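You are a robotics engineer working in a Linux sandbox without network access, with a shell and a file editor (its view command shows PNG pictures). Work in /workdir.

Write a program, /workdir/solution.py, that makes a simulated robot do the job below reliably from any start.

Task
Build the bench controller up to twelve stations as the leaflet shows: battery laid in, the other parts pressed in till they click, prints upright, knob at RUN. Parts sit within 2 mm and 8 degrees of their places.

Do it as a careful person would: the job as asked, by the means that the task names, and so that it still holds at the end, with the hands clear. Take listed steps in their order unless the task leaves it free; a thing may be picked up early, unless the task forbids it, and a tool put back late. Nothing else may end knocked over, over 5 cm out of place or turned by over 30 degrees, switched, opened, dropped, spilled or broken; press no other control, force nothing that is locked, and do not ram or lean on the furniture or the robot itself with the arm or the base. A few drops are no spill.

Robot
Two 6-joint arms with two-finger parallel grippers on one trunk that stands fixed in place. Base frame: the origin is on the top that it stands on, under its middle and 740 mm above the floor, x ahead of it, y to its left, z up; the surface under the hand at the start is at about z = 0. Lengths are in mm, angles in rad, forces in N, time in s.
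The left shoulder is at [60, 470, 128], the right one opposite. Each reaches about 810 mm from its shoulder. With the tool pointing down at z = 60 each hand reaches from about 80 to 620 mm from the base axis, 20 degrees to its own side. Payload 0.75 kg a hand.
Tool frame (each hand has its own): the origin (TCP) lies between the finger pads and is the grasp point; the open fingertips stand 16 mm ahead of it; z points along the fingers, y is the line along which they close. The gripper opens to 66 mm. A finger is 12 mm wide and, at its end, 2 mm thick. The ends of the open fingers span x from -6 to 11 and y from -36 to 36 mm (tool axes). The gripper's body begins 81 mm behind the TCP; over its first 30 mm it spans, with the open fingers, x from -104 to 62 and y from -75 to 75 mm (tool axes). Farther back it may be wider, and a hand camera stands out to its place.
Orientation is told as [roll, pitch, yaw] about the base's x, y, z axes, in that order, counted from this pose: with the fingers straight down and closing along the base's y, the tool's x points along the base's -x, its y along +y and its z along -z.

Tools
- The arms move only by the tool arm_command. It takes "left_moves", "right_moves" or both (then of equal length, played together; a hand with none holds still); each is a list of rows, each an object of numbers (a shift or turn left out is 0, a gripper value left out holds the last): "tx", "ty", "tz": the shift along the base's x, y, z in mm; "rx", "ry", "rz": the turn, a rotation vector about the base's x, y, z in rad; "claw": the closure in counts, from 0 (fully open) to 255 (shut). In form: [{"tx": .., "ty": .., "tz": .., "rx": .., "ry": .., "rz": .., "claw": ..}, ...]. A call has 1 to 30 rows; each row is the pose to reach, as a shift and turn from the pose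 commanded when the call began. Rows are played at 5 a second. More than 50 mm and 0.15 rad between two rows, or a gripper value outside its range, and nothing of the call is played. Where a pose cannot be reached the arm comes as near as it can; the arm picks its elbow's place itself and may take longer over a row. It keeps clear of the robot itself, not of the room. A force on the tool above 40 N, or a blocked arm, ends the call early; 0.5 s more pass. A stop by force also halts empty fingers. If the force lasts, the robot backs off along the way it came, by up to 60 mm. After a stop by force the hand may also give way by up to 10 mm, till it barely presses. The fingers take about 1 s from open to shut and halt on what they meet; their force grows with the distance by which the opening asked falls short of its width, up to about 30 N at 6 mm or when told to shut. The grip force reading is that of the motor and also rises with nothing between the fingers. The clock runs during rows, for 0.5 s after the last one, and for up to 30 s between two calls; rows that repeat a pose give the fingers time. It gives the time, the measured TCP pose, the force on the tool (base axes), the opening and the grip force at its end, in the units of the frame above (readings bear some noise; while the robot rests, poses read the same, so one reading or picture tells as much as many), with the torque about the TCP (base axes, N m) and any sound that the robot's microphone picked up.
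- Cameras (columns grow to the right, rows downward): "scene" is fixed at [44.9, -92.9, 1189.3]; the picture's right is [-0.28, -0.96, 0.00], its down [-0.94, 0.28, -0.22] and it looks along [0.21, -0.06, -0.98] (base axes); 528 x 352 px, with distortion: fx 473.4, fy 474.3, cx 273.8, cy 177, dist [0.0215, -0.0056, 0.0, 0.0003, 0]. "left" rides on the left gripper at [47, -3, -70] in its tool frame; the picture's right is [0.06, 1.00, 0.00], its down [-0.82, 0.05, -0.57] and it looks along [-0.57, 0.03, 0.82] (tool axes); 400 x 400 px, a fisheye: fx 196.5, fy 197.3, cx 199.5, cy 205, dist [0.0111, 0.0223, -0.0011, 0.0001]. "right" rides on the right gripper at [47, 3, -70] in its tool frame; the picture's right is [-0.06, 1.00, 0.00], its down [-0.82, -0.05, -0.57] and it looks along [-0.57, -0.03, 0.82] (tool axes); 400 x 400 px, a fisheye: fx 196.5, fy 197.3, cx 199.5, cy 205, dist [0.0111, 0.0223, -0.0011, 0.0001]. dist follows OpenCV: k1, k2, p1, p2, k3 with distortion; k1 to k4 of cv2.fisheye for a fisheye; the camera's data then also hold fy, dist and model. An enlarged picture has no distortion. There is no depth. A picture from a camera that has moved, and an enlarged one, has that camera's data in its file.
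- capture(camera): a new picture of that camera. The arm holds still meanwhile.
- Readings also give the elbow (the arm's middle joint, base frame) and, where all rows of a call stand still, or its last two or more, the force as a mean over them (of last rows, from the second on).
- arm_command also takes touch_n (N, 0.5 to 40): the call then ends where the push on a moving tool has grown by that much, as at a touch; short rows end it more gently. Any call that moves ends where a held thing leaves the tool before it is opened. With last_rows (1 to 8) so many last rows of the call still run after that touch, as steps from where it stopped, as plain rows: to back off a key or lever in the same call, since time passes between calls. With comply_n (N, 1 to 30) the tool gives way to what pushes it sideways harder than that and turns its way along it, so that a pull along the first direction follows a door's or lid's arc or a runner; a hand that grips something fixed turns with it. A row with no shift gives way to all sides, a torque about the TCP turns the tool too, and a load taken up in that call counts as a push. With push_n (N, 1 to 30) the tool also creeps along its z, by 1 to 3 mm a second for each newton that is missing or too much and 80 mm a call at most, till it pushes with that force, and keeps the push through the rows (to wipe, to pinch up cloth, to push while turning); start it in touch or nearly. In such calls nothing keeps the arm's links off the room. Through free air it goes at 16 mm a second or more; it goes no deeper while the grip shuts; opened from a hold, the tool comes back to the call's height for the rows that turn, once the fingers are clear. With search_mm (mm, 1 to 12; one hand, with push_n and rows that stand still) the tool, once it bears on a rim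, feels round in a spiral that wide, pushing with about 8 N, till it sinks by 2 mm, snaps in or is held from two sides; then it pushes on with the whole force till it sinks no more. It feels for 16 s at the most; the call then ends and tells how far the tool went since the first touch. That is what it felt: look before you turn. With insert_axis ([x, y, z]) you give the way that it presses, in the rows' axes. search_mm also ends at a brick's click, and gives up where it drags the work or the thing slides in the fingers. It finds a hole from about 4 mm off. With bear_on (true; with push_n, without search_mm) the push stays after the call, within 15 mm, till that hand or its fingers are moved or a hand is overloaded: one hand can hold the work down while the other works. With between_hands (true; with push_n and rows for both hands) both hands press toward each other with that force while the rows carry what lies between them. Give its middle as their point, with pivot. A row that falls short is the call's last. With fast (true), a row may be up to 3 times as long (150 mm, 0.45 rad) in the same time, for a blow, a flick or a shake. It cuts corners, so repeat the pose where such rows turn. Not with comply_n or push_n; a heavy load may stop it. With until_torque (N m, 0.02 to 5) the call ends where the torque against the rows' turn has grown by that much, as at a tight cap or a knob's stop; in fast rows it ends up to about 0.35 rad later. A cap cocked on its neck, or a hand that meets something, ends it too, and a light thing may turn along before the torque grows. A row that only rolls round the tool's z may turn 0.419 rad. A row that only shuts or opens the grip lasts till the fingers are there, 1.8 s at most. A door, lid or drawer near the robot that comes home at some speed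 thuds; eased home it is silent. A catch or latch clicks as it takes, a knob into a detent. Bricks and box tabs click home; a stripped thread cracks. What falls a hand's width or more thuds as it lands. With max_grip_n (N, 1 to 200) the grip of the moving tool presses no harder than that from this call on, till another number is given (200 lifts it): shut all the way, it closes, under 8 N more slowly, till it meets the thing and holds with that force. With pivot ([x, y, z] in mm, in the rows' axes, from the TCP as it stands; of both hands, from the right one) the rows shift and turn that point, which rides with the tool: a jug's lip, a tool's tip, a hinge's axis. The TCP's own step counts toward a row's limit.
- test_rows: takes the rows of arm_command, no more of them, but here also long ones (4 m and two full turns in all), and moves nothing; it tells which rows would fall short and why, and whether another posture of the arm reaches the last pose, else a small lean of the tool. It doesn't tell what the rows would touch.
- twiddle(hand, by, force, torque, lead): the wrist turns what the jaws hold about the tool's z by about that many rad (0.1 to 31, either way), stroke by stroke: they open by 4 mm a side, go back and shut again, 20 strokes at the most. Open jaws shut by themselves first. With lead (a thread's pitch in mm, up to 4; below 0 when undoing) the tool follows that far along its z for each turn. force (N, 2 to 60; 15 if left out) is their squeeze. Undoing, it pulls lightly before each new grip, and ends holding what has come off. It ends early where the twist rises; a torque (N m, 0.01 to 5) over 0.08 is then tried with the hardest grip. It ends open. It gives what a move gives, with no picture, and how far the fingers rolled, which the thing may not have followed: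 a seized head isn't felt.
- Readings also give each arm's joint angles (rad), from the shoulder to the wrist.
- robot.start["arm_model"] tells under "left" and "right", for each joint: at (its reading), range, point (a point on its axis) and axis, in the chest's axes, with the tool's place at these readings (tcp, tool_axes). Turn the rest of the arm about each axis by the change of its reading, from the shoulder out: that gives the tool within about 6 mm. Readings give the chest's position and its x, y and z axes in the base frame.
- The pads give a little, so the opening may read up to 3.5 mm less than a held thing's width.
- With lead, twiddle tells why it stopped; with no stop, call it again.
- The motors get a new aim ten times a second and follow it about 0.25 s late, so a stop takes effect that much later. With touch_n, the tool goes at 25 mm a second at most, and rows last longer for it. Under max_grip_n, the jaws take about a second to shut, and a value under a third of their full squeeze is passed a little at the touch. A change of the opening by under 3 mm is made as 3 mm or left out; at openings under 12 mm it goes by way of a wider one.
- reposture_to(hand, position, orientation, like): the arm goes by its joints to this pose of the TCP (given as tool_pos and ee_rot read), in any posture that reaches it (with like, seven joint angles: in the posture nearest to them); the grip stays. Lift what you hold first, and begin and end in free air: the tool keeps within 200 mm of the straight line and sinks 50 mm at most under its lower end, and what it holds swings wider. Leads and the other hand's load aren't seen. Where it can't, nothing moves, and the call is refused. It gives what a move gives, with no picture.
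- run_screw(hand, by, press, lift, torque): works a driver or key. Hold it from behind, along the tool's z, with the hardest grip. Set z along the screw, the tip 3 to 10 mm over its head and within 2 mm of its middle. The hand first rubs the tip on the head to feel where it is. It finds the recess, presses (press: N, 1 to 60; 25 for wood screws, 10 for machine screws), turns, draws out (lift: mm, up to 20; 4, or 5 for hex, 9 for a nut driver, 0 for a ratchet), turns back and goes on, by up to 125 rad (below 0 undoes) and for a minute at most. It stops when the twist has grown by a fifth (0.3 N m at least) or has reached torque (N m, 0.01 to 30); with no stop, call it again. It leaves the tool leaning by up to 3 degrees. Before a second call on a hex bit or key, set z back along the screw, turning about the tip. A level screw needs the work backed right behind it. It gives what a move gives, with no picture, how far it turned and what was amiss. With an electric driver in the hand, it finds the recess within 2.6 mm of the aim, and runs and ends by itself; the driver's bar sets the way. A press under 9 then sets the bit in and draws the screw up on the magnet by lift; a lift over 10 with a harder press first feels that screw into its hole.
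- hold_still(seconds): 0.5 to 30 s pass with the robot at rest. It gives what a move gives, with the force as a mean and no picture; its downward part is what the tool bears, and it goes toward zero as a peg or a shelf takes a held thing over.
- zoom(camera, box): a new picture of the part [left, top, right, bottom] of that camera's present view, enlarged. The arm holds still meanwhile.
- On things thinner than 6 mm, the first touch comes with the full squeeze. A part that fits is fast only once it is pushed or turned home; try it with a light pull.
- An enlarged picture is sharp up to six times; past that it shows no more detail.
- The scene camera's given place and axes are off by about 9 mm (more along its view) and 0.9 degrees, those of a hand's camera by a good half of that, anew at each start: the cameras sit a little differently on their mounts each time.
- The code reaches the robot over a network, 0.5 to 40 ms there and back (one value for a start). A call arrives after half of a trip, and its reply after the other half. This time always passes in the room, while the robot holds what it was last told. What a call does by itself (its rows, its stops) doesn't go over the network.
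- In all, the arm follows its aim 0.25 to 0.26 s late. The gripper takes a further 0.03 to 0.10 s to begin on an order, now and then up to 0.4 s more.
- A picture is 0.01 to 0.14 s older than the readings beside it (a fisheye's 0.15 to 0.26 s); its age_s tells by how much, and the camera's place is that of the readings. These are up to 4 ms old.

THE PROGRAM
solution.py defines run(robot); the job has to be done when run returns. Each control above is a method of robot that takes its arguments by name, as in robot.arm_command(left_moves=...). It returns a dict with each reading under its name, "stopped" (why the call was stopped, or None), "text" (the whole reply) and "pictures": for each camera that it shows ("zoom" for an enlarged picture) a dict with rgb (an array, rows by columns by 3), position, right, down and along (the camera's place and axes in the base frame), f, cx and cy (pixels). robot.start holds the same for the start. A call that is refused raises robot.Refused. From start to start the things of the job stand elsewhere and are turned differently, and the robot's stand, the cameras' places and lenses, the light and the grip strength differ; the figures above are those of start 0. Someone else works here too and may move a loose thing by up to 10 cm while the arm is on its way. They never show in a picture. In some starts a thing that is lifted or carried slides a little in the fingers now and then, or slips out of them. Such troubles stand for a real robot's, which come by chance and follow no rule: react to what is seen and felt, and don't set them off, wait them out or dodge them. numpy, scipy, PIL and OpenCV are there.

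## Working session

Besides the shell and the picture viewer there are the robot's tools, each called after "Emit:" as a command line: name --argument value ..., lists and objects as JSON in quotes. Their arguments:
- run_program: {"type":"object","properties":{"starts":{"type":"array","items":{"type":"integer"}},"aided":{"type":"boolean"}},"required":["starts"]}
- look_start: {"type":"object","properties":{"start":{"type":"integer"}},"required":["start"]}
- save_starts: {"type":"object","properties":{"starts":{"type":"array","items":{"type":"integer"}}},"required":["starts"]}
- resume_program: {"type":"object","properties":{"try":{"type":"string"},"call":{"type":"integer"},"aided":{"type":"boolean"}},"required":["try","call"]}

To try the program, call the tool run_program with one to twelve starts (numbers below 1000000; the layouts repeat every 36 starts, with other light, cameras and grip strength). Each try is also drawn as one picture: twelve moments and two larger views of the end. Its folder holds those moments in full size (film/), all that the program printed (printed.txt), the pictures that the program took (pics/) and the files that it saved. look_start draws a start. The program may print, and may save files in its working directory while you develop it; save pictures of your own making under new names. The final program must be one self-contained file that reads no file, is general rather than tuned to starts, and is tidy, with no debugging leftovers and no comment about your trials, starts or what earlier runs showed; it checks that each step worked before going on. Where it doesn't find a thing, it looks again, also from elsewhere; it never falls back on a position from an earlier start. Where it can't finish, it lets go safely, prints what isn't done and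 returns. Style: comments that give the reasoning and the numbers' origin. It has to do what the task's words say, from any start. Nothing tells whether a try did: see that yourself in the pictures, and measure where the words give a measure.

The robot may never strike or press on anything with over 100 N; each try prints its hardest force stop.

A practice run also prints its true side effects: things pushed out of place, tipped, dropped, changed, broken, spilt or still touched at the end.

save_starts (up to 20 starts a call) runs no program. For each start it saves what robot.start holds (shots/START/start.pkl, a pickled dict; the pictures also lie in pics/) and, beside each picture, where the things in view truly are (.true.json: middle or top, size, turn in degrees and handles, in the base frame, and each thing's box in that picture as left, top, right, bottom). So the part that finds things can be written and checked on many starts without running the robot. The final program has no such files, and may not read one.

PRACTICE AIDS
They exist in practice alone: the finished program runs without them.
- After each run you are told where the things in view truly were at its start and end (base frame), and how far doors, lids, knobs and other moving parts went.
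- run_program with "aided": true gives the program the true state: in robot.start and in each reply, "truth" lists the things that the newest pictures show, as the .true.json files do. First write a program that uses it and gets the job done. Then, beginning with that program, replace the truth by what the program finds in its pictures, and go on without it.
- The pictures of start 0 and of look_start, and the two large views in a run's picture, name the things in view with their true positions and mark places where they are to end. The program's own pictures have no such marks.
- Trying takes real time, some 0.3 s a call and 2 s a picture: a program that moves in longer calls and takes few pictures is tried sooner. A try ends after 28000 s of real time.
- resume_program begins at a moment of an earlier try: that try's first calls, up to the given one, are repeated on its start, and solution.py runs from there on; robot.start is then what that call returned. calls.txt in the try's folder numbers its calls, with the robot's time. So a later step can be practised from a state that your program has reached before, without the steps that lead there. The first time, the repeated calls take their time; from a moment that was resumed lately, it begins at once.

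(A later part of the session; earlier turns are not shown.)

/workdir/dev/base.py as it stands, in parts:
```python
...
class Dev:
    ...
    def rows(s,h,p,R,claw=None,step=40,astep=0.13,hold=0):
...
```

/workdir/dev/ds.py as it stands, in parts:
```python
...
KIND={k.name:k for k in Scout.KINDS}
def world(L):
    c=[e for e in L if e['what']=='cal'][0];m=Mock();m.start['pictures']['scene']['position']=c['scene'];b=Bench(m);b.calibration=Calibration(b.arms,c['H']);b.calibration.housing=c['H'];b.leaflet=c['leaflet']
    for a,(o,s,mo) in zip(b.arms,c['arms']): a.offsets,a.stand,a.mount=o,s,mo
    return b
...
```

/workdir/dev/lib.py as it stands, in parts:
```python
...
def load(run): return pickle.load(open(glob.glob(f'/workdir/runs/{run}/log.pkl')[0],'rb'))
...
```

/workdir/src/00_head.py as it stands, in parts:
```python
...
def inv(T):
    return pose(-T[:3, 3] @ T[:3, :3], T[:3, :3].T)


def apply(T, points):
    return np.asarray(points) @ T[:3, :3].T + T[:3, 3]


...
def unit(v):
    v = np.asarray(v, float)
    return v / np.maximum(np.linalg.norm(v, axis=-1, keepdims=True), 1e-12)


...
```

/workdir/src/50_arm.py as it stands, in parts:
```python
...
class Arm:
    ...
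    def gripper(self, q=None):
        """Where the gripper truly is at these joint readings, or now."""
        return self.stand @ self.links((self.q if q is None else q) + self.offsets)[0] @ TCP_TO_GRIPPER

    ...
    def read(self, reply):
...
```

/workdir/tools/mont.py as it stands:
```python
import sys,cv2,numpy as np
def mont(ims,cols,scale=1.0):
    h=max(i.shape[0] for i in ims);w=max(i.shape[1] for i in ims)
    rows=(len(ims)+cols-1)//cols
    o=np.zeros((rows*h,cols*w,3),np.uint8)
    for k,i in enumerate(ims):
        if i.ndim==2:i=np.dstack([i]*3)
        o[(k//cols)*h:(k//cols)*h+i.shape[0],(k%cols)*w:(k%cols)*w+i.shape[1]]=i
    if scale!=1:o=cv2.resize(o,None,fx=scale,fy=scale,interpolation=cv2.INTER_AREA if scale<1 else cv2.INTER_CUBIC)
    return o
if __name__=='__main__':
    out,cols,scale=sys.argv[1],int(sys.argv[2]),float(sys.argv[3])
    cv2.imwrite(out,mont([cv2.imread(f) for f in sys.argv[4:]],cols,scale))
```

```bash
cd /workdir && cat src/80_build.py src/90_run.py dev/harness.py dev/e10.py dev/ed.py dev/v.py dev/w.py
```

```text
class Builder:
    SURE_LEAD = 45  # mm of edge; a wrong way of lying wins by less than half of that

    def __init__(self, bench):
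        self.bench, self.scout, self.carry = bench, Scout(bench), None

    def undone(self):
        return [socket for socket in JOB if not any(part.socket is socket for part in self.bench.parts)]

    def build(self):
        """Fills the sockets in the leaflet's order. One takes three carries at most, so 20 tries are ample."""
        self.bench.get_ready()
        self.scout.survey(200, self.bench.arms[1].gripper()[:3, 3])
        tries = dict.fromkeys(JOB, 0)
        while self.undone() and max(tries.values()) < 20:
            socket = self.undone()[0]
            tries[socket] += 1
            try:
                self.free_hands()
                self.carry = carry = self.choose(socket)
                trace('CARRY', socket.name, carry.arm.side, 'w', carry.grasp.width, carry.part.middle, '->', carry.target[:3, 3], 'tilts', [round(math.acos(-.99999 * (T @ carry.grasp.T)[2, 2]) / DEG) for T in (carry.part.T, carry.target)], 'lead %.0f' % carry.part.lead)
                if self.approach(carry):
                    self.grip(carry)
                    if carry.fits:
                        self.fit(carry, socket)
                    else:
                        self.put_down(carry, carry.target)
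            except Setback as setback:
                print(f'At the {socket.name}: {setback}.')
                trace('SETBACK', socket.name, setback)
                if isinstance(setback, Lost):
                    self.scout.survey(170, setback.point, 140)

    def choose(self, socket):
        """The next carry toward filling the socket."""
        def loose():
            return [part for part in self.bench.parts if part.kind is socket.kind and not part.socket]

        for distance in (150, 240):
            if not loose():
                self.scout.survey(distance, self.bench.housing[:3, 3])
        if not loose():
            raise Setback(f'no {socket.kind.name} was found')
        # Parts between the arms go first, as that is where parts are passed from one to the other.
        between = np.mean([arm.shoulder for arm in self.bench.arms], 0)
        parts = sorted(loose(), key=lambda part: np.linalg.norm(part.middle - between))
        for part in parts:
            carry = Planner(self.bench, part).plan(socket)
            if carry:
                return carry
        for part in parts:
            self.scout.examine(part)
            planner = Planner(self.bench, part)
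            carry = planner.plan(socket) or planner.fetch()
            if carry:
                return carry
        raise Setback(f'the {socket.kind.name} cannot be reached')

    def in_sight(self, arm, part):
        """Whether most of a part is in the open as the arm's camera sees it."""
        points = apply(raised(part.T, 2), part.hull)
        return self.bench.room(part).hides(points, arm.camera()[:3, 3]).mean() < 0.4

    def approach(self, carry):
        """Goes over the part and looks at it; False if the carry has to be planned anew."""
        arm, part, planned = carry.arm, carry.part, carry.part.T
        _, opening = Planner(self.bench, part).opening(carry.grasp, planned)
        self.bench.travel(arm, arm.lifted(arm.reach(planned @ carry.grasp.T), HOVER), opening)
        seen = self.scout.check(arm, part) if self.in_sight(arm, part) else len(part.views) > 1
        if not seen or (part.lead < self.SURE_LEAD and len(part.views) < 4):
            trace('second look', seen, part.lead)
            self.scout.examine(part)
            return False
        if not part.same(part.T, planned):
            trace('lies otherwise')
            return False
        if part.kind.is_round:
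            part.T = part.T @ pose(R=turn(EZ * rotvec(inv(part.T) @ planned)[2]))
        return True

    def grip(self, carry):
        """Comes down on the part, with a last look on the way, and shuts the fingers on it."""
        arm, part, grasp, opening = carry.arm, carry.part, carry.grasp, carry.arm.opening
        arm.glide(arm.reach(part.T @ grasp.T), (38, 28, 20))
        if self.in_sight(arm, part):
            radius = part.kind.shape.radius
            picture = arm.look(part.middle, radius + 12)
            fit = fit_lying(picture, part.kind, part.T, self.bench.blockers(arm, picture, part.middle, radius, part))
            note('pre', arm, picture, fit); trace('pre %.2f' % fit.support, gap(part.T, fit.T) / [1, 1, 1, DEG, DEG, DEG], 'miss', gap(part.T @ grasp.T, arm.gripper())[:3], opening)
            if fit.support < 0.3:
                raise Setback(f'the {part.kind.name} has moved')
            part.T = fit.T
        q = arm.reach(part.T @ grasp.T)
        if opening - grasp.span < 10:
            arm.settle(arm.gripper(arm.lifted(q, 15)), (1.2, 4, 0.03), 3)
        arm.glide(q, (14, 9, 4, 0))
        arm.settle(part.T @ grasp.T, (1.5, 1.2, 0.03), 3)
        # Shutting centres the part between the fingers, and leaves the rest of the miss as it is.
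        miss = unstep(inv(part.T @ grasp.T) @ arm.gripper()) * [1, 0, 1, 0, 1, 0]
        arm.set_fingers(0)
        trace('shut', arm.opening, arm.reply[arm.side + '_gripper_force'], miss[:3])
        part.put(part.T)
        if not grasp.width - 4 < arm.opening < grasp.span + 2:
            arm.awkward.append(arm.q)
            self.let_go(arm, opening)
            raise Setback(f'the fingers did not shut squarely on the {part.kind.name}')
        arm.part, arm.grasp = part, grasp.T @ step(miss)

    def put_down(self, carry, target):
        """Sets the held part on the bench and looks how it has come to lie."""
        arm, part, G = carry.arm, carry.part, target @ carry.grasp.T
        self.lift_clear(arm)
        self.bench.travel(arm, arm.lifted(arm.reach(G), 40))
        self.bench.shunned.append(G[:3, 3])  # till it has proved to be free
        arm.glide(arm.reach(G), (28, 18, 11, 6, 3, 0))
        if arm.push() < 8:
            arm.settle(G, (10, 2.5, 0.1), 1)
        trace('put', gap(G, arm.gripper()) / [1, 1, 1, DEG, DEG, DEG], arm.push())
        if (arm.gripper() - G)[2, 3] > 11:  # a part that has slid in the fingers touches up to that much early
            raise Setback('something lies where the part was to go')
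        self.bench.shunned.pop()
        part.put(target)
        self.let_go(arm, Planner(self.bench, part).opening(carry.grasp, target)[1])
        if not self.scout.check(arm, part):
            self.scout.examine(part)

    def lift_clear(self, arm):
        if self.bench.leeway(arm, arm.q, self.bench.room(), finger_points(arm.opening)) < 20:
            arm.rise()

    @staticmethod
    def let_go(arm, opening):
        arm.part = None
        arm.set_fingers(opening)
        arm.rise()

    def sight_socket(self, arm, socket):
        """The housing's pose as this camera sees it now, which takes out what the calibration left."""
        bench, point = self.bench, apply(self.bench.housing, socket.place[:3, 3])
        picture = arm.look(point, 72)
        blockers = arm.fingers() + [(solid, arm.load_pose() if part is arm.part else part.T)
                                    for part in bench.parts if part.socket or part is arm.part
                                    for solid in part.kind.shape.solids]
        hold = stiffness([0.4, 0.4, 0.2, 0.002, 0.002, 0.002], inv(socket.place))
        fit = fit_edges(picture, HOUSING, bench.housing, hold, 2 * picture.scale_at(point), blockers,
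                        [part.socket.name for part in bench.parts if part.socket])
        note('socket', arm, picture, fit); trace('socket %.2f' % fit.support, fit.count, unstep(inv(bench.housing @ socket.place) @ fit.T @ socket.place) / [1, 1, 1, DEG, DEG, DEG])
        return fit.T if fit.support > 0.45 and fit.count > 60 else bench.housing

    def fit(self, carry, socket):
        """Sets the held part into its socket and presses it home."""
        arm, part, place = carry.arm, carry.part, inv(self.bench.housing) @ carry.target
        watch = SlideWatch(arm)
        arm.rise()
        self.bench.travel(arm, arm.lifted(arm.reach(carry.target @ arm.grasp), HOVER))
        for _ in range(3):
            arm.straight(raised(carry.target @ arm.grasp, socket.depth + 16), stride=10)
            if watch.has_slid():
                raise Setback(f'the {part.kind.name} has slid in the fingers')
            seat = self.sight_socket(arm, socket) @ place
            # The sockets' lead-in takes up 2 mm, so 0.8 mm and as much again at the part's ends will do.
            above = raised(seat @ arm.grasp, socket.depth + 4.5)
            arm.straight(above, stride=5)
            arm.settle(above, (0.8, 3, min(0.03, 1.1 / part.kind.shape.radius)))
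            trace('near', unstep(inv(seat) @ arm.load_pose()) / [1, 1, 1, DEG, DEG, DEG])
            arm.sounds = ''
            if self.press(arm, socket, seat @ arm.grasp):
                break
        else:
            arm.awkward.append(arm.q)
            raise Setback(f'the {part.kind.name} did not go in')
        part.put(seat)
        part.socket = socket
        self.let_go(arm, Planner(self.bench, part).opening(carry.grasp, seat, fitting=True)[1])
        picture = arm.look(part.middle, part.kind.shape.radius + 20); fit = fit_edges(picture, part.kind.shape, seat, stiffness([.4, .4, 3, .02, .02, .02]), 8, self.bench.blockers(arm, picture, part.middle, 30, part)); note('done', arm, picture, fit, name=socket.name); trace('DONE', socket.name, arm.sounds, '%.2f' % fit.support, unstep(inv(seat) @ fit.T) / [1, 1, 1, DEG, DEG, DEG])
        if socket.snaps and not arm.has_clicked():
            self.poke(carry, socket)

    @staticmethod
    def press(arm, socket, home):
        """Goes down to the gripper pose `home` and pushes harder step by step till there is a click.

        It returns whether the part is in its socket. A part waits about 1 mm short of home for its
        click; the height tells of that only under a light push, before the fingers may have slid.
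        """
        arm.straight(home, stride=3, trust=0)
        rest = arm.aim
        for force in range(6, 49, 6):
            trace('press', force - 6, gap(home, arm.gripper()) / [1, 1, 1, DEG, DEG, DEG], arm.reply[arm.side + '_contact_force'])
            if force <= 18:
                height = (arm.gripper() - home)[2, 3]
            is_home = arm.has_clicked() if socket.snaps else height < 1.5
            on_rim = force >= 18 and height > socket.depth - 1.7
            # Push fits take up to 25 N, and the robot stops at 40 N.
            if is_home or on_rim or arm.push() > (31 if socket.snaps else 12) or not arm.lean(rest, force):
                break
        arm.lean(rest, 0)
        return arm.has_clicked() or height < 2.5

    def poke(self, carry, socket):
        """Presses on a part's top with shut fingers, for a fit that is tighter than the grip is firm."""
        arm, part = carry.arm, carry.part
        top = part.T @ carry.grasp.T
        top[2, 3] = apply(part.T, part.kind.shape.corners)[:, 2].max()
        arm.set_fingers(0)
        for _ in range(3):
            arm.straight(raised(top, 7), stride=8)
            arm.settle(raised(top, 7), (1, 3, 0.03))
            self.press(arm, socket, top)
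            arm.rise()
            trace('POKED', arm.sounds)
            if arm.has_clicked():
                return
        print(f'The {socket.name} is filled, but no click was heard.')

    def free_hands(self):
        """After a setback: lifts the hands clear, and puts what one holds back where it was taken."""
        for arm in self.bench.arms:
            self.lift_clear(arm)
            if arm.part:
                arm.rest(1)  # empty fingers have shut by then
                if arm.opening < max(self.carry.grasp.width - 14, 2):
                    part, arm.part = arm.part, None
                    self.bench.parts.remove(part)
                    raise Lost(f'the {part.kind.name} has slipped from the fingers', arm.gripper()[:3, 3])
                self.put_down(self.carry, arm.part.T)

    def withdraw(self):
        """Leaves both hands empty and clear of the work."""
        for _ in range(3):
            try:
                self.free_hands()
                for arm in self.bench.arms:
                    self.bench.park(arm)
                return
            except Setback as setback:
                print(f'While withdrawing: {setback}.')


def run(robot):
    builder = Builder(Bench(robot))
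    try:
        builder.build()
    except Setback as setback:
        print(f'Cannot go on: {setback}.')
    builder.withdraw()
    undone = ', '.join(socket.name for socket in builder.undone())
    print(f'Not done: {undone}.' if undone else 'All parts are fitted.')
# ---- development harness (not part of the final program) ----
import pickle, time, traceback
np.set_printoptions(precision=1, suppress=True, linewidth=200)
LOG = []
STATE = dict(n=0, truth={}, clock=0)
def note(what, arm=None, picture=None, fit=None, **more):
    e = dict(what=what, n=STATE['n'], clock=STATE['clock'], **more)
    if arm is not None: e.update(side=arm.side, q=arm.q.copy(), G=arm.gripper(), opening=arm.opening)
    if picture is not None:
        e.update(jpg=cv2.imencode('.jpg', picture.rgb.astype(np.uint8)[..., ::-1], [1, 97])[1], f=picture.f, c=picture.centre, camera=picture.camera, bench=picture.bench)
    if fit is not None:
        e.update(T=fit.T, support=fit.support, count=fit.count)
        if fit.edges is not None: e.update(px=picture.pixels(apply(fit.T, fit.edges.points)).astype('f4'), half=fit.edges.half.astype('f4'), found=fit.found.astype('f4'))
    LOG.append(e)
def trace(*a):
    with open('trace.txt', 'a') as f: print('%4d %6.1f' % (STATE['n'], STATE['clock']), *a, file=f)
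def extra(r): return [l for l in r['text'].split('\n') if not l.startswith(('clock', 'left_', 'right_', 'chest', 'left joints', 'right joints', 'stops so far'))]
class Spy:
    def __init__(s, robot): s._r = robot; s.start = robot.start; s.Refused = robot.Refused; s._t(robot.start)
    def _t(s, r):
        if r.get('truth'): LOG.append(dict(what='truth', n=STATE['n'], truth=r['truth'])); STATE['last_truth'] = r['truth']
    def __getattr__(s, name):
        def call(**kw):
            STATE['n'] += 1
            r = getattr(s._r, name)(**kw); s._t(r)
            if 'clock' in r:
                STATE['clock'] = r['clock']
                LOG.append(dict(what='call', n=STATE['n'], name=name, kw=kw, r={k: v for k, v in r.items() if k not in ('pictures', 'truth')}))
                if extra(r): trace('   >', *extra(r))
            return r
        return call
job = run
def run(robot):
    t = time.process_time()
    try: main(Spy(robot))
    except Exception: print(traceback.format_exc()[-900:]); trace(traceback.format_exc())
    finally:
        pickle.dump(LOG, open('log.pkl', 'wb')); trace('cpu', time.process_time() - t)
def main(robot):
    get_ready, choose = Bench.get_ready, Builder.choose
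    def ready(b):
        get_ready(b)
        note('cal', H=b.housing, leaflet=b.leaflet, x=b.calibration.x, arms=[(a.offsets, a.stand, a.mount) for a in b.arms], scene=robot.start['pictures']['scene']['position'])
        trace('calibrated', b.housing[:3, 3], b.leaflet[:2, 3], [round(float(e['support']), 2) for e in LOG if 'support' in e])
    def spy(B, socket):
        b = B.bench
        note('parts', parts=[(p.kind.name, p.T, p.lead) for p in b.parts], sockets=[p.socket and p.socket.name for p in b.parts])
        if B.scout.missing(): trace('missing', [k.name for k in B.scout.missing()])
        STATE['none'] = STATE.get('none', 0) + (not any(p.kind is socket.kind and not p.socket for p in b.parts))
        if STATE['clock'] > 2800 or STATE['none'] > 2: raise SystemError('too long')
        return choose(B, socket)
    Bench.get_ready, Builder.choose = ready, spy
    job(robot)
def sub(p, *pairs):
    p = '/workdir/' + p; s = open(p).read()
    for a, b in zip(pairs[::2], pairs[1::2]):
        assert s.count(a) == 1, (p, s.count(a), a[:60])
        s = s.replace(a, b)
    open(p, 'w').write(s)
def cut(p, start, end, new):
    """replace from `start` up to (not including) `end` (None = end of file)"""
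    p = '/workdir/' + p; s = open(p).read(); assert s.count(start) == 1, (p, s.count(start), start)
    i = s.index(start); j = s.index(end, i + 1) if end else len(s)
    open(p, 'w').write(s[:i] + new + s[j:])
exec(open('/workdir/dev/lib.py').read())
# usage: v.py run whats n0 n1 cols scale
a=sys.argv; L=load(a[1]); W=a[2].split(','); n0,n1=int(a[3]),int(a[4]); cols=int(a[5]); px=int(a[6])
ims=[]
for e in L:
    if 'jpg' in e and (W==['all'] or e['what'] in W) and n0<=e['n']<=n1:
        h=max(pic_of(e).size); ims.append(show(e,px/h,edges=len(a)<8))
print(len(ims)); cv2.imwrite('/workdir/tmp/m.png',mont(ims,cols))
exec(open('/workdir/dev/lib.py').read())
# usage: w.py cols px run:n,n,n run:n ...
a=sys.argv;ims=[]
for s in a[3:]:
    r,ns=s.split(':');L=load(r)
    for n in ns.split(','):
        for e in L:
            if 'jpg' in e and e['n']==abs(int(n)): ims.append(show(e,int(a[2])/max(pic_of(e).size),edges=int(n)>0));break
cv2.imwrite('/workdir/tmp/m.png',mont(ims,int(a[1])))
```

```bash
cd /workdir && cat dev/lib.py dev/ds.py; ls runs/016_start13 runs/016_start13/film; head -c 5000 runs/016_start13/trace.txt
```

```text
import glob,pickle,sys,time
sys.path.insert(0,'/workdir/tools')
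from mont import mont
exec(open('/workdir/dev/base.py').read()); exec(open('/workdir/dev/kin.py').read())
for _f in sorted(glob.glob('/workdir/src/*.py')): exec(compile(open(_f).read(),_f,'exec'))
def campose(m):
    R=np.array([m['right'],m['down'],m['along']]).T; U,_,V=np.linalg.svd(R); return pose(m['position'],U@V)
def draw(pic,fits,s=1.0,gamma=0.7,text=None):
    im=cv2.resize((255*(np.clip(pic.rgb[...,::-1],0,255)/255.)**gamma).astype(np.uint8),None,fx=s,fy=s,interpolation=cv2.INTER_CUBIC)
    for f in fits if isinstance(fits,(list,tuple)) else [fits]:
        if f is None or f.edges is None: continue
        e=f.edges; px=pic.pixels(apply(f.T,e.points))
        for p,h,g in zip(px,e.half,f.found):
            a=((p-h*.6+.5)*s-.5)*16;b=((p+h*.6+.5)*s-.5)*16
            cv2.line(im,tuple(int(v) for v in a),tuple(int(v) for v in b),(0,255,255) if g>.4 else (255,0,255),1,cv2.LINE_AA,4)
    if text: cv2.putText(im,text,(3,14),0,0.45,(0,0,0),3);cv2.putText(im,text,(3,14),0,0.45,(255,255,255),1)
    return im
def load(run): return pickle.load(open(glob.glob(f'/workdir/runs/{run}/log.pkl')[0],'rb'))
def pic_of(e): return Picture(dict(rgb=cv2.imdecode(e['jpg'],1)[...,::-1],f=e['f'],cx=e['c'][0],cy=e['c'][1]),e['camera'],e['bench'])
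def show(e,s=0.75,text=None,edges=True):
    im=draw(pic_of(e),[],s,text=text or f"{e['n']} {e['what']} {e.get('side','')[:1]} {e.get('support',0):.2f} {e.get('count',0)}")
    for p,h,g in zip(e.get('px',[]) if edges else [],e.get('half',[]),e.get('found',[])):
        a=((p-h*.6+.5)*s-.5)*16;b=((p+h*.6+.5)*s-.5)*16
        if np.abs(a).max()<1e5: cv2.line(im,tuple(int(v) for v in a),tuple(int(v) for v in b),(0,255,255) if g>.4 else (255,0,255),1,cv2.LINE_AA,4)
    return im
def note(*a,**k): pass
def trace(*a): print(*a)
class Mock:
    def __init__(s,k=0): s.start=pickle.load(open(f'/workdir/shots/{k}/start.pkl','rb'))
def recal(L):
    b=Bench(Mock());A={a.side:a for a in b.arms}
    for e in L:
        if e['what']=='scene': b.calibration=Calibration(b.arms,e['T'])
        if e['what'] in('housing','fingers') and e['support']>(.7 if e['what']=='housing' else .8):
            a=A[e['side']];a.q=e['q'];p=pic_of(e)
            f=find_fingers(p,e['opening']) if e['what']=='fingers' else fit_edges(p,HOUSING,e['T'],stiffness([20]*3+[.1]*3),3,[(s,e['G']) for s in finger_solids(66,75)])
            b.calibration.add(a,p,f,e['what']=='fingers')
    for e in L:
        if 'jpg' in e and 'side' in e and e['what']!='fingers':
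            a=A[e['side']];c=a.gripper(e['q'])@a.mount
            if 'T' in e: e['T']=c@inv(e['camera'])@e['T']
            e['camera']=c;e['G']=a.gripper(e['q'])
    return b
def grid_view(p,F,size,px=300,g=2,G=10,text=None):
    sc=px/size;im,m=top_view(p,F,(size,size),sc);im=(255*((im*m[...,None])[::-1,:,::-1]/255)**.55).astype(np.uint8).copy();n=int(size/2/g)
    for i in range(-n,n+1):
        for j in range(-n,n+1): cv2.circle(im,(int(px/2+i*g*sc),int(px/2-j*g*sc)),1 if i*g%G==0==j*g%G else 0,(0,0,255),-1)
    if text: cv2.putText(im,text,(3,14),0,0.45,(0,255,255),1)
    return im
exec(open('/workdir/dev/lib.py').read())
np.set_printoptions(precision=2,suppress=True,linewidth=200)
NAMES={'backup battery':BATTERY,'two-station module':MODULE,'green terminal block':GREEN_BLOCK,'white terminal block':WHITE_BLOCK,'blue fuse carrier':FUSE,'orange sensor link':LINK,'red blanking cap':CAP}
KIND={k.name:k for k in Scout.KINDS}
def world(L):
    c=[e for e in L if e['what']=='cal'][0];m=Mock();m.start['pictures']['scene']['position']=c['scene'];b=Bench(m);b.calibration=Calibration(b.arms,c['H']);b.calibration.housing=c['H'];b.leaflet=c['leaflet']
    for a,(o,s,mo) in zip(b.arms,c['arms']): a.offsets,a.stand,a.mount=o,s,mo
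    return b
def truths(L):
    out=[]
    for e in L:
        if e['what']=='truth':
            for t in e['truth']:
                k=NAMES.get(t['name'])
                if k is None: k=KNOB if 'knob' in t['name'] else COVER if 'cover' in t['name'] else None
                if k and not any(k is o[0] and np.linalg.norm(o[1]-t['centre'])<6 for o in out): out.append((k,np.array(t['centre']),t['yaw']))
    return out
def arm_at(b,e):
    a=b.arms[e['side']=='right'];a.q=e['q'];a.opening=e['opening'];return a
RUNS=['014_start%d'%k for k in (1,3,6,10,11,13,15)]

def labelled(L):
    """true parts in the run's own frame: (kind, middle, T or None)"""
    T=truths(L);P=[(KIND[n],apply(X,KIND[n].shape.middle),X,lead) for n,X,lead in [e for e in L if e['what']=='parts'][0]['parts']]
    pr=np.array([(t[1][:2],p[1][:2]) for p in P for t in T if t[0] is p[0] and t[0] is not BATTERY and np.linalg.norm(t[1]-p[1])<16])
    M=cv2.estimateAffinePartial2D(pr[:,0].astype('f4'),pr[:,1].astype('f4'))[0]
    out=[(k,np.r_[M@np.r_[c[:2],1],c[2]],yaw) for k,c,yaw in T]
    for k,m,X,lead in P:
        if k in(KNOB,COVER,CAP) and lead>25 and not any(o[0] is k and np.linalg.norm(o[1]-m)<12 for o in out): out.append((k,m,rotvec(X)[2]/DEG))
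    return out
runs/016_start13:
calls.txt
film
film.png
log.pkl
pics
printed.txt
solution.py
trace.txt

runs/016_start13/film:
00_0s.png
01_17s.png
02_41s.png
03_68s.png
04_92s.png
05_122s.png
06_153s.png
07_190s.png
08_238s.png
09_296s.png
10_369s.png
11_454s.png
  85  135.5 calibrated [356.3  48.3   0. ] [ 44. 226.] [0.92, 0.92, 0.79, 0.74, 0.78, 0.83, 0.77, 0.56, 0.85, 0.63, 0.78, 0.93, 0.73, 0.93, 0.81, 0.82, 0.82, 0.85, 0.8, 0.81, 0.89, 0.52, 0.86]
 174  203.6 plan cost 8.5 take 2.9
 174  203.6 CARRY bay 1 right w 6 [165.5   1.   10.9] -> [100. -15.   0.] tilts [38, 51] lead 100
 181  217.7 pre 0.77 [ 0.2  0.3  0.1  0.1 -0.  -0.2] miss [ 2.2 -1.1 20.3] 24.5
 184  220.9    > stopped in row 1 (right hand): the force on the tool passed its limit at 45 N (the readings are from after the stop); the commanded pose is now the measured one
 184  220.9 SETBACK bay 1 the right arm fell short: stopped in row 1 (right hand): the force on the tool passed its limit at 45 N (the readings are from after the stop); the commanded pose is now the measured one
 185  222.6 plan cost 8.6 take 3.0
 185  222.6 CARRY bay 1 right w 6 [165.9   0.7  11.2] -> [100. -15.   0.] tilts [39, 51] lead 143
 191  229.6 pre 0.75 [-0.3  0.2  0.1  0.1 -0.  -0. ] miss [-0.4 -0.9 19.4] 24.5
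 193  232.1    > stopped in row 1 (right hand): the force on the tool passed its limit at 47 N (the readings are from after the stop); the commanded pose is now the measured one
 193  232.1 SETBACK bay 1 the right arm fell short: stopped in row 1 (right hand): the force on the tool passed its limit at 47 N (the readings are from after the stop); the commanded pose is now the measured one
 194  233.8 plan cost 8.6 take 3.0
 194  233.8 CARRY bay 1 right w 6 [165.6   0.4  11.3] -> [100. -15.   0.] tilts [39, 51] lead 173
 200  241.0 pre 0.75 [-0.1 -0.2  0.2  0.1 -0.   0.1] miss [ 1.  -1.7 19.1] 24.5
 202  243.8    > stopped in row 1 (right hand): the force on the tool passed its limit at 40 N (the readings are from after the stop); the commanded pose is now the measured one
 202  243.8 SETBACK bay 1 the right arm fell short: stopped in row 1 (right hand): the force on the tool passed its limit at 40 N (the readings are from after the stop); the commanded pose is now the measured one
 203  245.6 plan cost 8.6 take 3.0
 203  245.6 CARRY bay 1 right w 6 [165.8   0.3  11.3] -> [100. -15.   0.] tilts [39, 51] lead 214
 209  252.8 pre 0.76 [-0.2  0.3 -0.1  0.  -0.1  0.1] miss [ 0.4 -0.6 19.8] 24.5
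 211  255.3    > stopped in row 1 (right hand): the force on the tool passed its limit at 42 N (the readings are from after the stop); the commanded pose is now the measured one
 211  255.3 SETBACK bay 1 the right arm fell short: stopped in row 1 (right hand): the force on the tool passed its limit at 42 N (the readings are from after the stop); the commanded pose is now the measured one
 212  257.0 plan cost 8.6 take 3.0
 212  257.0 CARRY bay 1 right w 6 [165.7   0.5  11.2] -> [100. -15.   0.] tilts [39, 51] lead 146
 218  264.2 pre 0.76 [ 0.   0.1  0.1  0.  -0.  -0. ] miss [ 1.5  0.6 18.7] 24.5
 221  267.4    > stopped in row 1 (right hand): the force on the tool passed its limit at 40 N (the readings are from after the stop); the commanded pose is now the measured one
 221  267.4 SETBACK bay 1 the right arm fell short: stopped in row 1 (right hand): the force on the tool passed its limit at 40 N (the readings are from after the stop); the commanded pose is now the measured one
 222  269.1 plan cost 8.6 take 3.0
 222  269.1 CARRY bay 1 right w 6 [165.9   0.4  11.3] -> [100. -15.   0.] tilts [39, 51] lead 141
 228  276.3 pre 0.73 [-0.   0.4  0.1  0.  -0.  -0.1] miss [ 0.5 -0.9 19.2] 24.5
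 231  279.4    > stopped in row 1 (right hand): the force on the tool passed its limit at 43 N (the readings are from after the stop); the commanded pose is now the measured one
 231  279.4 SETBACK bay 1 the right arm fell short: stopped in row 1 (right hand): the force on the tool passed its limit at 43 N (the readings are from after the stop); the commanded pose is now the measured one
 232  281.2 plan cost 8.6 take 3.0
 232  281.2 CARRY bay 1 right w 6 [165.8   0.6  11.2] -> [100. -15.   0.] tilts [39, 51] lead 145
 238  288.1 pre 0.76 [ 0.   0.3  0.1  0.1  0.  -0.2] miss [ 0.1  0.  22.1] 24.5
 241  291.2    > stopped in row 1 (right hand): the force on the tool passed its limit at 42 N (the readings are from after the stop); the commanded pose is now the measured one
 241  291.2 SETBACK bay 1 the right arm fell short: stopped in row 1 (right hand): the force on the tool passed its limit at 42 N (the readings are from after the stop); the commanded pose is now the measured one
 242  293.0 plan cost 8.6 take 3.0
 242  293.0 CARRY bay 1 right w 6 [165.7   0.6  11.2] -> [100. -15.   0.] tilts [39, 51] lead 134
 248  300.2 pre 0.76 [-0.1 -0.   0.1  0.  -0.   0.1] miss [-0.3  0.6 17.9] 24.5
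 251  303.4    > stopped in row 1 (right hand): the force on the tool passed its limit at 45 N (the readings are from after the stop); the commanded pose is now the measured one
 251  303.4 SETBACK bay 1 the right arm fell short: stopped in row 1 (right hand): the force on the tool passed its limit at 45 N (the readings are from after the stop); the commanded pose
```

```bash
cd /workdir && cat > dev/calls.py <<'EOF'
exec(open('/workdir/dev/ds.py').read())
# usage: calls.py run n0 n1
a=sys.argv;L=load(a[1]);b=world(L)
for e in L:
    if e['what']=='call' and int(a[2])<=e['n']<=int(a[3]):
        r=e['r'];kw=e['kw']
        s='left' if 'left_moves' in kw else 'right' if 'right_moves' in kw else None
        if s is None: print(e['n'],e['name'],r.get('heard') or '');continue
        A=b.arms[s=='right'];A.read(r);G=A.gripper();rows=kw[s+'_moves']
        print(e['n'],s[0],len(rows),'last',np.array([rows[-1][k] for k in('tx','ty','tz')]).round(1),'claw',rows[0].get('claw'),'G',G[:3,3].round(1),'z',G[:3,2],'q',A.q.round(3).tolist(),'F',r[s+'_contact_force'],'w',r[s+'_grip_width'],r.get('heard') or '',(r['stopped'] or '')[:30],'OUT' if 'out of reach' in r['text'] else '')
EOF
python dev/calls.py 016_start13 175 194; grep -h ">" runs/016_start*/trace.txt | grep -v "force on the tool passed" | grep -v heard | cut -c1-330 | head -30
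```

```text
175 l 15 last [-251.2  443.7   83.7] claw None G [263.5 465.5 265.5] z [ 0.01  0.03 -1.  ] q [-0.008, -0.511, 1.874, -0.004, 1.76, -1.443] F [3.2, 0.5, 1.3] w 66.0   
176 r 16 last [ -78.5  451.3 -200.3] claw 162 G [169.7  -9.2  55.8] z [-0.17  0.59 -0.79] q [1.121, 0.213, 2.012, 0.962, 0.562, 1.834] F [0.8, 0.7, 2.0] w 24.5   
177 hold_still 
179 r 4 last [  2.2  -0.5 -26.8] claw None G [172.8 -10.3  31.3] z [-0.15  0.61 -0.78] q [1.117, 0.261, 2.049, 1.101, 0.496, 1.679] F [0.4, 1.2, 2.6] w 24.5   
180 hold_still 
182 r 5 last [ -0.4   1.  -20.5] claw None G [176.6  -4.   28.9] z [-0.13  0.64 -0.76] q [1.12, 0.275, 2.061, 1.228, 0.451, 1.526] F [-5.0, -13.8, 24.5] w 24.5   
183 r 1 last [ -5.   -3.3 -12.3] claw None G [176.4  -5.2  27.8] z [-0.13  0.63 -0.76] q [1.121, 0.275, 2.062, 1.212, 0.449, 1.53] F [-7.5, -19.7, 34.5] w 24.5   
184 r 1 last [-3.1 -1.5 -9.5] claw None G [176.8  -5.2  28. ] z [-0.13  0.63 -0.76] q [1.121, 0.274, 2.06, 1.203, 0.45, 1.538] F [0.6, 0.8, 0.0] w 24.5  stopped in row 1 (right hand): 
185 r 6 last [-1.9  0.9 52.3] claw None G [175.7  -5.8  68.5] z [-0.13  0.63 -0.77] q [1.121, 0.185, 2.018, 0.973, 0.528, 1.795] F [0.2, 0.8, -4.3] w 24.5   
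186 r 1 last [ -7.6  -6.  -22.1] claw 162 G [170.9  -7.6  61.9] z [-0.14  0.61 -0.78] q [1.129, 0.194, 2.024, 0.973, 0.53, 1.834] F [0.4, 0.4, 1.1] w 24.5   
187 hold_still 
189 r 4 last [  4.2  -1.  -30.4] claw None G [170.6  -9.8  31.5] z [-0.15  0.6  -0.78] q [1.123, 0.26, 2.049, 1.097, 0.495, 1.683] F [1.2, 0.0, 2.0] w 24.5   
190 hold_still 
192 r 5 last [ -1.    0.9 -20.4] claw None G [173.8  -3.3  28.6] z [-0.14  0.63 -0.76] q [1.123, 0.279, 2.052, 1.203, 0.464, 1.548] F [-4.4, -12.0, 22.4] w 24.5   
193 r 1 last [ -2.2  -3.8 -12. ] claw None G [174.5  -2.1  29. ] z [-0.13  0.64 -0.76] q [1.124, 0.279, 2.056, 1.231, 0.454, 1.518] F [0.7, 0.9, 1.1] w 24.5  stopped in row 1 (right hand): 
194 r 6 last [-1.9  0.9 52.3] claw None G [173.1  -2.3  71.5] z [-0.14  0.64 -0.76] q [1.126, 0.185, 2.012, 0.993, 0.529, 1.787] F [0.1, 0.7, -4.4] w 24.5   
 240  226.5 CARRY bay 1 right w 44 [181.    0.8  11.1] -> [ 115. -105.    0.] tilts [38, 51] lead 40
 258  262.2 CARRY bay 1 right w 6 [ 113.3 -106.4   15.4] -> [ 319.1 -124.3   46. ] tilts [0, 0] lead 80
 293  306.2 CARRY bay 2 left w 6 [304.9 117.1  11.3] -> [145.   0.   0.] tilts [39, 51] lead 44
 310  335.7 CARRY bay 2 right w 6 [144.3   6.7  16.2] -> [ 319.3 -154.3   46. ] tilts [0, 0] lead 122
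 341  373.1 CARRY bay 3 left w 44 [369.9  93.5  11.2] -> [131.1  52.   11. ] tilts [0, 0] lead 80
 358  416.6 CARRY bay 3 left w 6 [144.4  61.6  11.5] -> [145.   0.   0.] tilts [39, 51] lead 67
 377  442.8 CARRY bay 3 right w 6 [145.    2.7  16.3] -> [ 319.5 -184.3   46. ] tilts [0, 0] lead 129
 406  478.8 CARRY bay 4 left w 6 [427.  219.5  11.3] -> [145.   0.   0.] tilts [39, 51] lead 97
 425  507.2 CARRY bay 4 right w 6 [149.6   6.1  16.3] -> [ 319.6 -214.3   46. ] tilts [0, 0] lead 130
 454  543.5 CARRY bay 5 left w 44 [518.1  34.5  11.1] -> [ 99. 105.  11.] tilts [13, 13] lead 72
 474  590.8 CARRY bay 5 left w 6 [112.3 105.5  11.4] -> [145.   0.   0.] tilts [39, 51] lead 99
 491  621.1 CARRY bay 5 right w 6 [147.2   2.6  16.3] -> [ 319.8 -244.3   46. ] tilts [0, 0] lead 133
 521  658.5 CARRY bay 6 left w 6 [568.2 199.9  11.2] -> [145.   0.   0.] tilts [39, 51] lead 86
 538  685.8 CARRY bay 6 right w 6 [145.9   0.6  16.1] -> [ 320.  -274.3   46. ] tilts [0, 0] lead 124
 566  721.6 CARRY terminal 1 right w 16 [ 185.9 -270.2    9.2] -> [ 272.1 -124.6   58. ] tilts [0, 0] lead 34
 606  766.7 CARRY terminal 2 right w 16 [ 220.2 -356.1    9. ] -> [ 272.3 -154.6   58. ] tilts [0, 0] lead 35
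 632  794.7 CARRY terminal 3 right w 16 [ 190.1 -504.3    9.3] -> [ 272.5 -184.6   58. ] tilts [13, 13] lead 28
 657  822.0 CARRY terminal 4 right w 16 [ 235.  -495.2    9.3] -> [ 272.6 -214.6   58. ] tilts [0, 0] lead 37
 699  864.3 CARRY terminal 5 right w 16 [ 514.5 -271.8    9.1] -> [ 272.8 -244.6   58. ] tilts [0, 0] lead 50
 731  903.1 CARRY terminal 6 right w 16 [ 588.2 -380.8    9.2] -> [ 273.  -274.6   58. ] tilts [26, 26] lead 48
 761  942.6 CARRY fuse left w 30 [582.4 286.4   7.8] -> [135.9  54.8   8. ] tilts [13, 13] lead 29
 777  979.5 CARRY fuse left w 30 [145.2  59.1   7.8] -> [ 100. -105.    0.] tilts [39, 51] lead 51
 794 1008.0 CARRY fuse right w 30 [ 102.5 -104.9   10.7] -> [318.9 -94.3  46. ] tilts [13, 13] lead 41
 822 1042.5 CARRY common terminal right w 16 [ 362.9 -596.3    9.4] -> [271.9 -94.6  58.1] tilts [0, 0] lead 51
 849 1072.6 CARRY sensor link right w 16 [242.4  51.    9. ] -> [357.6 -40.   68.1] tilts [0, 0] lead 56
 877 1099.8 CARRY battery right w 26 [ 523.3 -191.5    8.4] -> [421.1 -39.7  68.1] tilts [13, 13] lead 51
 909 1134.0 CARRY cap 1 left w 24 [221.  160.6   8.5] -> [310.6 -40.3  68.1] tilts [13, 13] lead 52
 943 1172.5 CARRY cap 2 left w 24 [156.4 249.1   8.5] -> [268.6 -40.6  68.1] tilts [0, 0] lead 73
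 972 1202.2 CARRY knob right w 10.4 [ 322.9 -503.7    9.6] -> [ 413.8 -237.7   79. ] tilts [0, 0] lead 48
1000 1238.1 CARRY cover right w 12 [ 426.8 -421.1    8.6] -> [ 303.2 -184.7   80. ] tilts [0, 0] lead 65
```

View /workdir/runs/016_start13/film.png

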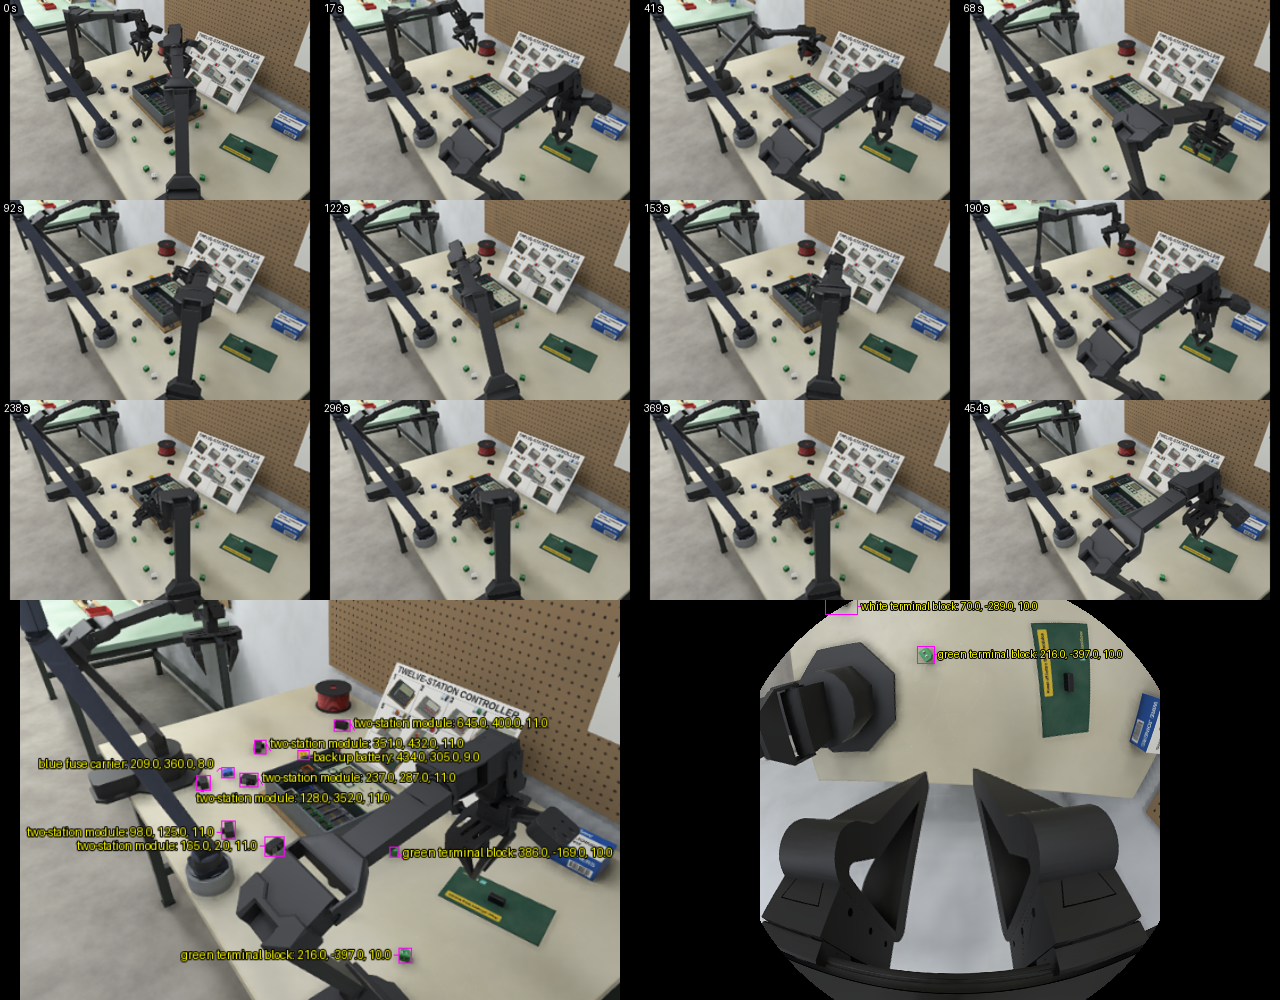

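```bash
cd /workdir && python - <<'EOF'
import cv2,numpy as np
ims=[cv2.imread(f'runs/016_start13/film/{n}.png') for n in ('07_190s','08_238s','09_296s','10_369s')]
print(ims[0].shape)
h,w=ims[0].shape[:2]
cr=[cv2.resize(i[int(h*.3):int(h*.95),int(w*.2):int(w*.75)],None,fx=640/(w*.55),fy=640/(w*.55),interpolation=cv2.INTER_CUBIC) for i in ims]
cv2.imwrite('tmp/m.png',np.vstack([np.hstack(cr[:2]),np.hstack(cr[2:])]))
EOF
cat > tmp/a.py <<'EOF'
exec(open('/workdir/dev/ds.py').read())
L=load('016_start13');b=world(L)
for e in L:
    if e['what']=='parts' and e['n']==174:
        for n,T,l in e['parts']: print(n,apply(T,KIND[n].shape.middle).round(),T[2,:3].round(),round(l))
    if e['what']=='call' and e['n'] in(182,183,192):
        r=e['r'];A=b.arms[1];A.read(r);G=A.gripper();F=np.array(r['right_contact_force']);M=np.array(r['right_ft_torque'])*1000
        p=np.array(r['right_tool_pos'])+np.cross(F,M)/(F@F)
        print(G.round(2),F,M,p,unit(F))
        for s in range(-60,100,20): x=p+s*unit(F);print(x.round(),apply(inv(G),x).round(),apply(inv(b.housing),x).round())
EOF
python tmp/a.py
```

```text
(400, 640, 3)
cover [ 463. -408.    9.] [0. 0. 1.] 346
battery [ 434. -411.   13.] [ 1.  0. -0.] 0
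green block [ 195. -236.    9.] [-0.  0.  1.] 56
green block [ 386. -171.    9.] [ 0. -0.  1.] 63
battery [ 424. -378.   13.] [-1.  0. -0.] 0
green block [102. -79.   9.] [0. 0. 1.] 21
green block [  65. -242.    9.] [0. 0. 1.] 58
module [165.   1.  11.] [1. 0. 0.] 100
knob [ 226. -164.   11.] [-0. -0.  1.] 50
white block [  71. -290.    9.] [0. 0. 1.] 57
green block [ 217. -398.    9.] [0. 0. 1.] 51
fuse carrier [211. 359.   8.] [ 1. -0. -0.] 35
module [239. 286.  11.] [ 1.  0. -0.] 72
module [100. 124.  11.] [ 1.  0. -0.] 81
battery [436. 305.   9.] [-0.  0.  1.] 9
module [353. 430.  11.] [1. 0. 0.] 68
cap [542. 278.   8.] [ 0. -0.  1.] 66
module [647. 398.  11.] [1. 0. 0.] 35
module [129. 351.  11.] [1. 0. 0.] 81
cap [457. 232.   9.] [ 0. -0.  1.] 44
sensor link [332. 230.   9.] [ 0. -0.  1.] 68
green block [513. -86.   9.] [0. 0. 1.] 62
[[ -0.22   0.97  -0.13 176.55]
 [  0.73   0.25   0.64  -4.01]
 [  0.65   0.04  -0.76  28.88]
 [  0.     0.     0.     1.  ]] [ -5.  -13.8  24.5] [ -490. -1640.  -920.] [253.42 -36.46  48.86] [-0.18 -0.48  0.86]
[264.  -7.  -3.] [-42.  82.  10.] [ 56. -92.  -3.]
[260. -17.  15.] [-37.  77.  -8.] [ 66. -96.  14.]
[257. -27.  32.] [-32.  72. -27.] [ 75. -99.  32.]
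[253. -36.  49.] [-27.  67. -46.] [  85. -103.   49.]
[250. -46.  66.] [-22.  62. -65.] [  95. -106.   66.]
[246. -56.  83.] [-17.  57. -83.] [ 104. -110.   83.]
[243. -65. 100.] [ -13.   52. -102.] [ 114. -113.  100.]
[239. -75. 117.] [  -8.   47. -121.] [ 124. -117.  117.]
[[ -0.23   0.97  -0.13 176.39]
 [  0.73   0.26   0.63  -5.17]
 [  0.64   0.05  -0.76  27.77]
 [  0.     0.     0.     1.  ]] [ -7.5 -19.7  34.5] [ -840. -2340. -1270.] [252.99 -40.76  46.61] [-0.19 -0.49  0.85]
[264. -12.  -5.] [-46.  81.  10.] [ 60. -92.  -5.]
[260. -21.  12.] [-41.  76.  -9.] [ 70. -96.  12.]
[257. -31.  30.] [-36.  71. -28.] [ 79. -99.  29.]
[253. -41.  47.] [-31.  66. -47.] [  89. -103.   47.]
[249. -51.  64.] [-27.  61. -65.] [  99. -107.   64.]
[246. -60.  81.] [-22.  55. -84.] [ 109. -111.   81.]
[242. -70.  98.] [ -17.   50. -103.] [ 118. -114.   98.]
[238. -80. 115.] [ -12.   45. -122.] [ 128. -118.  115.]
[[ -0.22   0.97  -0.14 173.83]
 [  0.73   0.26   0.63  -3.25]
 [  0.65   0.04  -0.76  28.61]
 [  0.     0.     0.     1.  ]] [ -4.4 -12.   22.4] [ -470. -1570.  -900.] [255.01 -36.88  48.91] [-0.17 -0.47  0.87]
[265.  -9.  -3.] [-45.  86.   8.] [ 57. -91.  -3.]
[262. -18.  14.] [-40.  81. -11.] [ 67. -94.  14.]
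[258. -28.  32.] [-35.  75. -29.] [ 76. -98.  31.]
[255. -37.  49.] [-29.  70. -48.] [  85. -101.   49.]
[252. -46.  66.] [-24.  65. -67.] [  95. -105.   66.]
[248. -55.  84.] [-19.  60. -85.] [ 104. -108.   84.]
[245. -65. 101.] [ -14.   55. -104.] [ 113. -111.  101.]
[241. -74. 118.] [  -9.   50. -123.] [ 123. -115.  118.]
```

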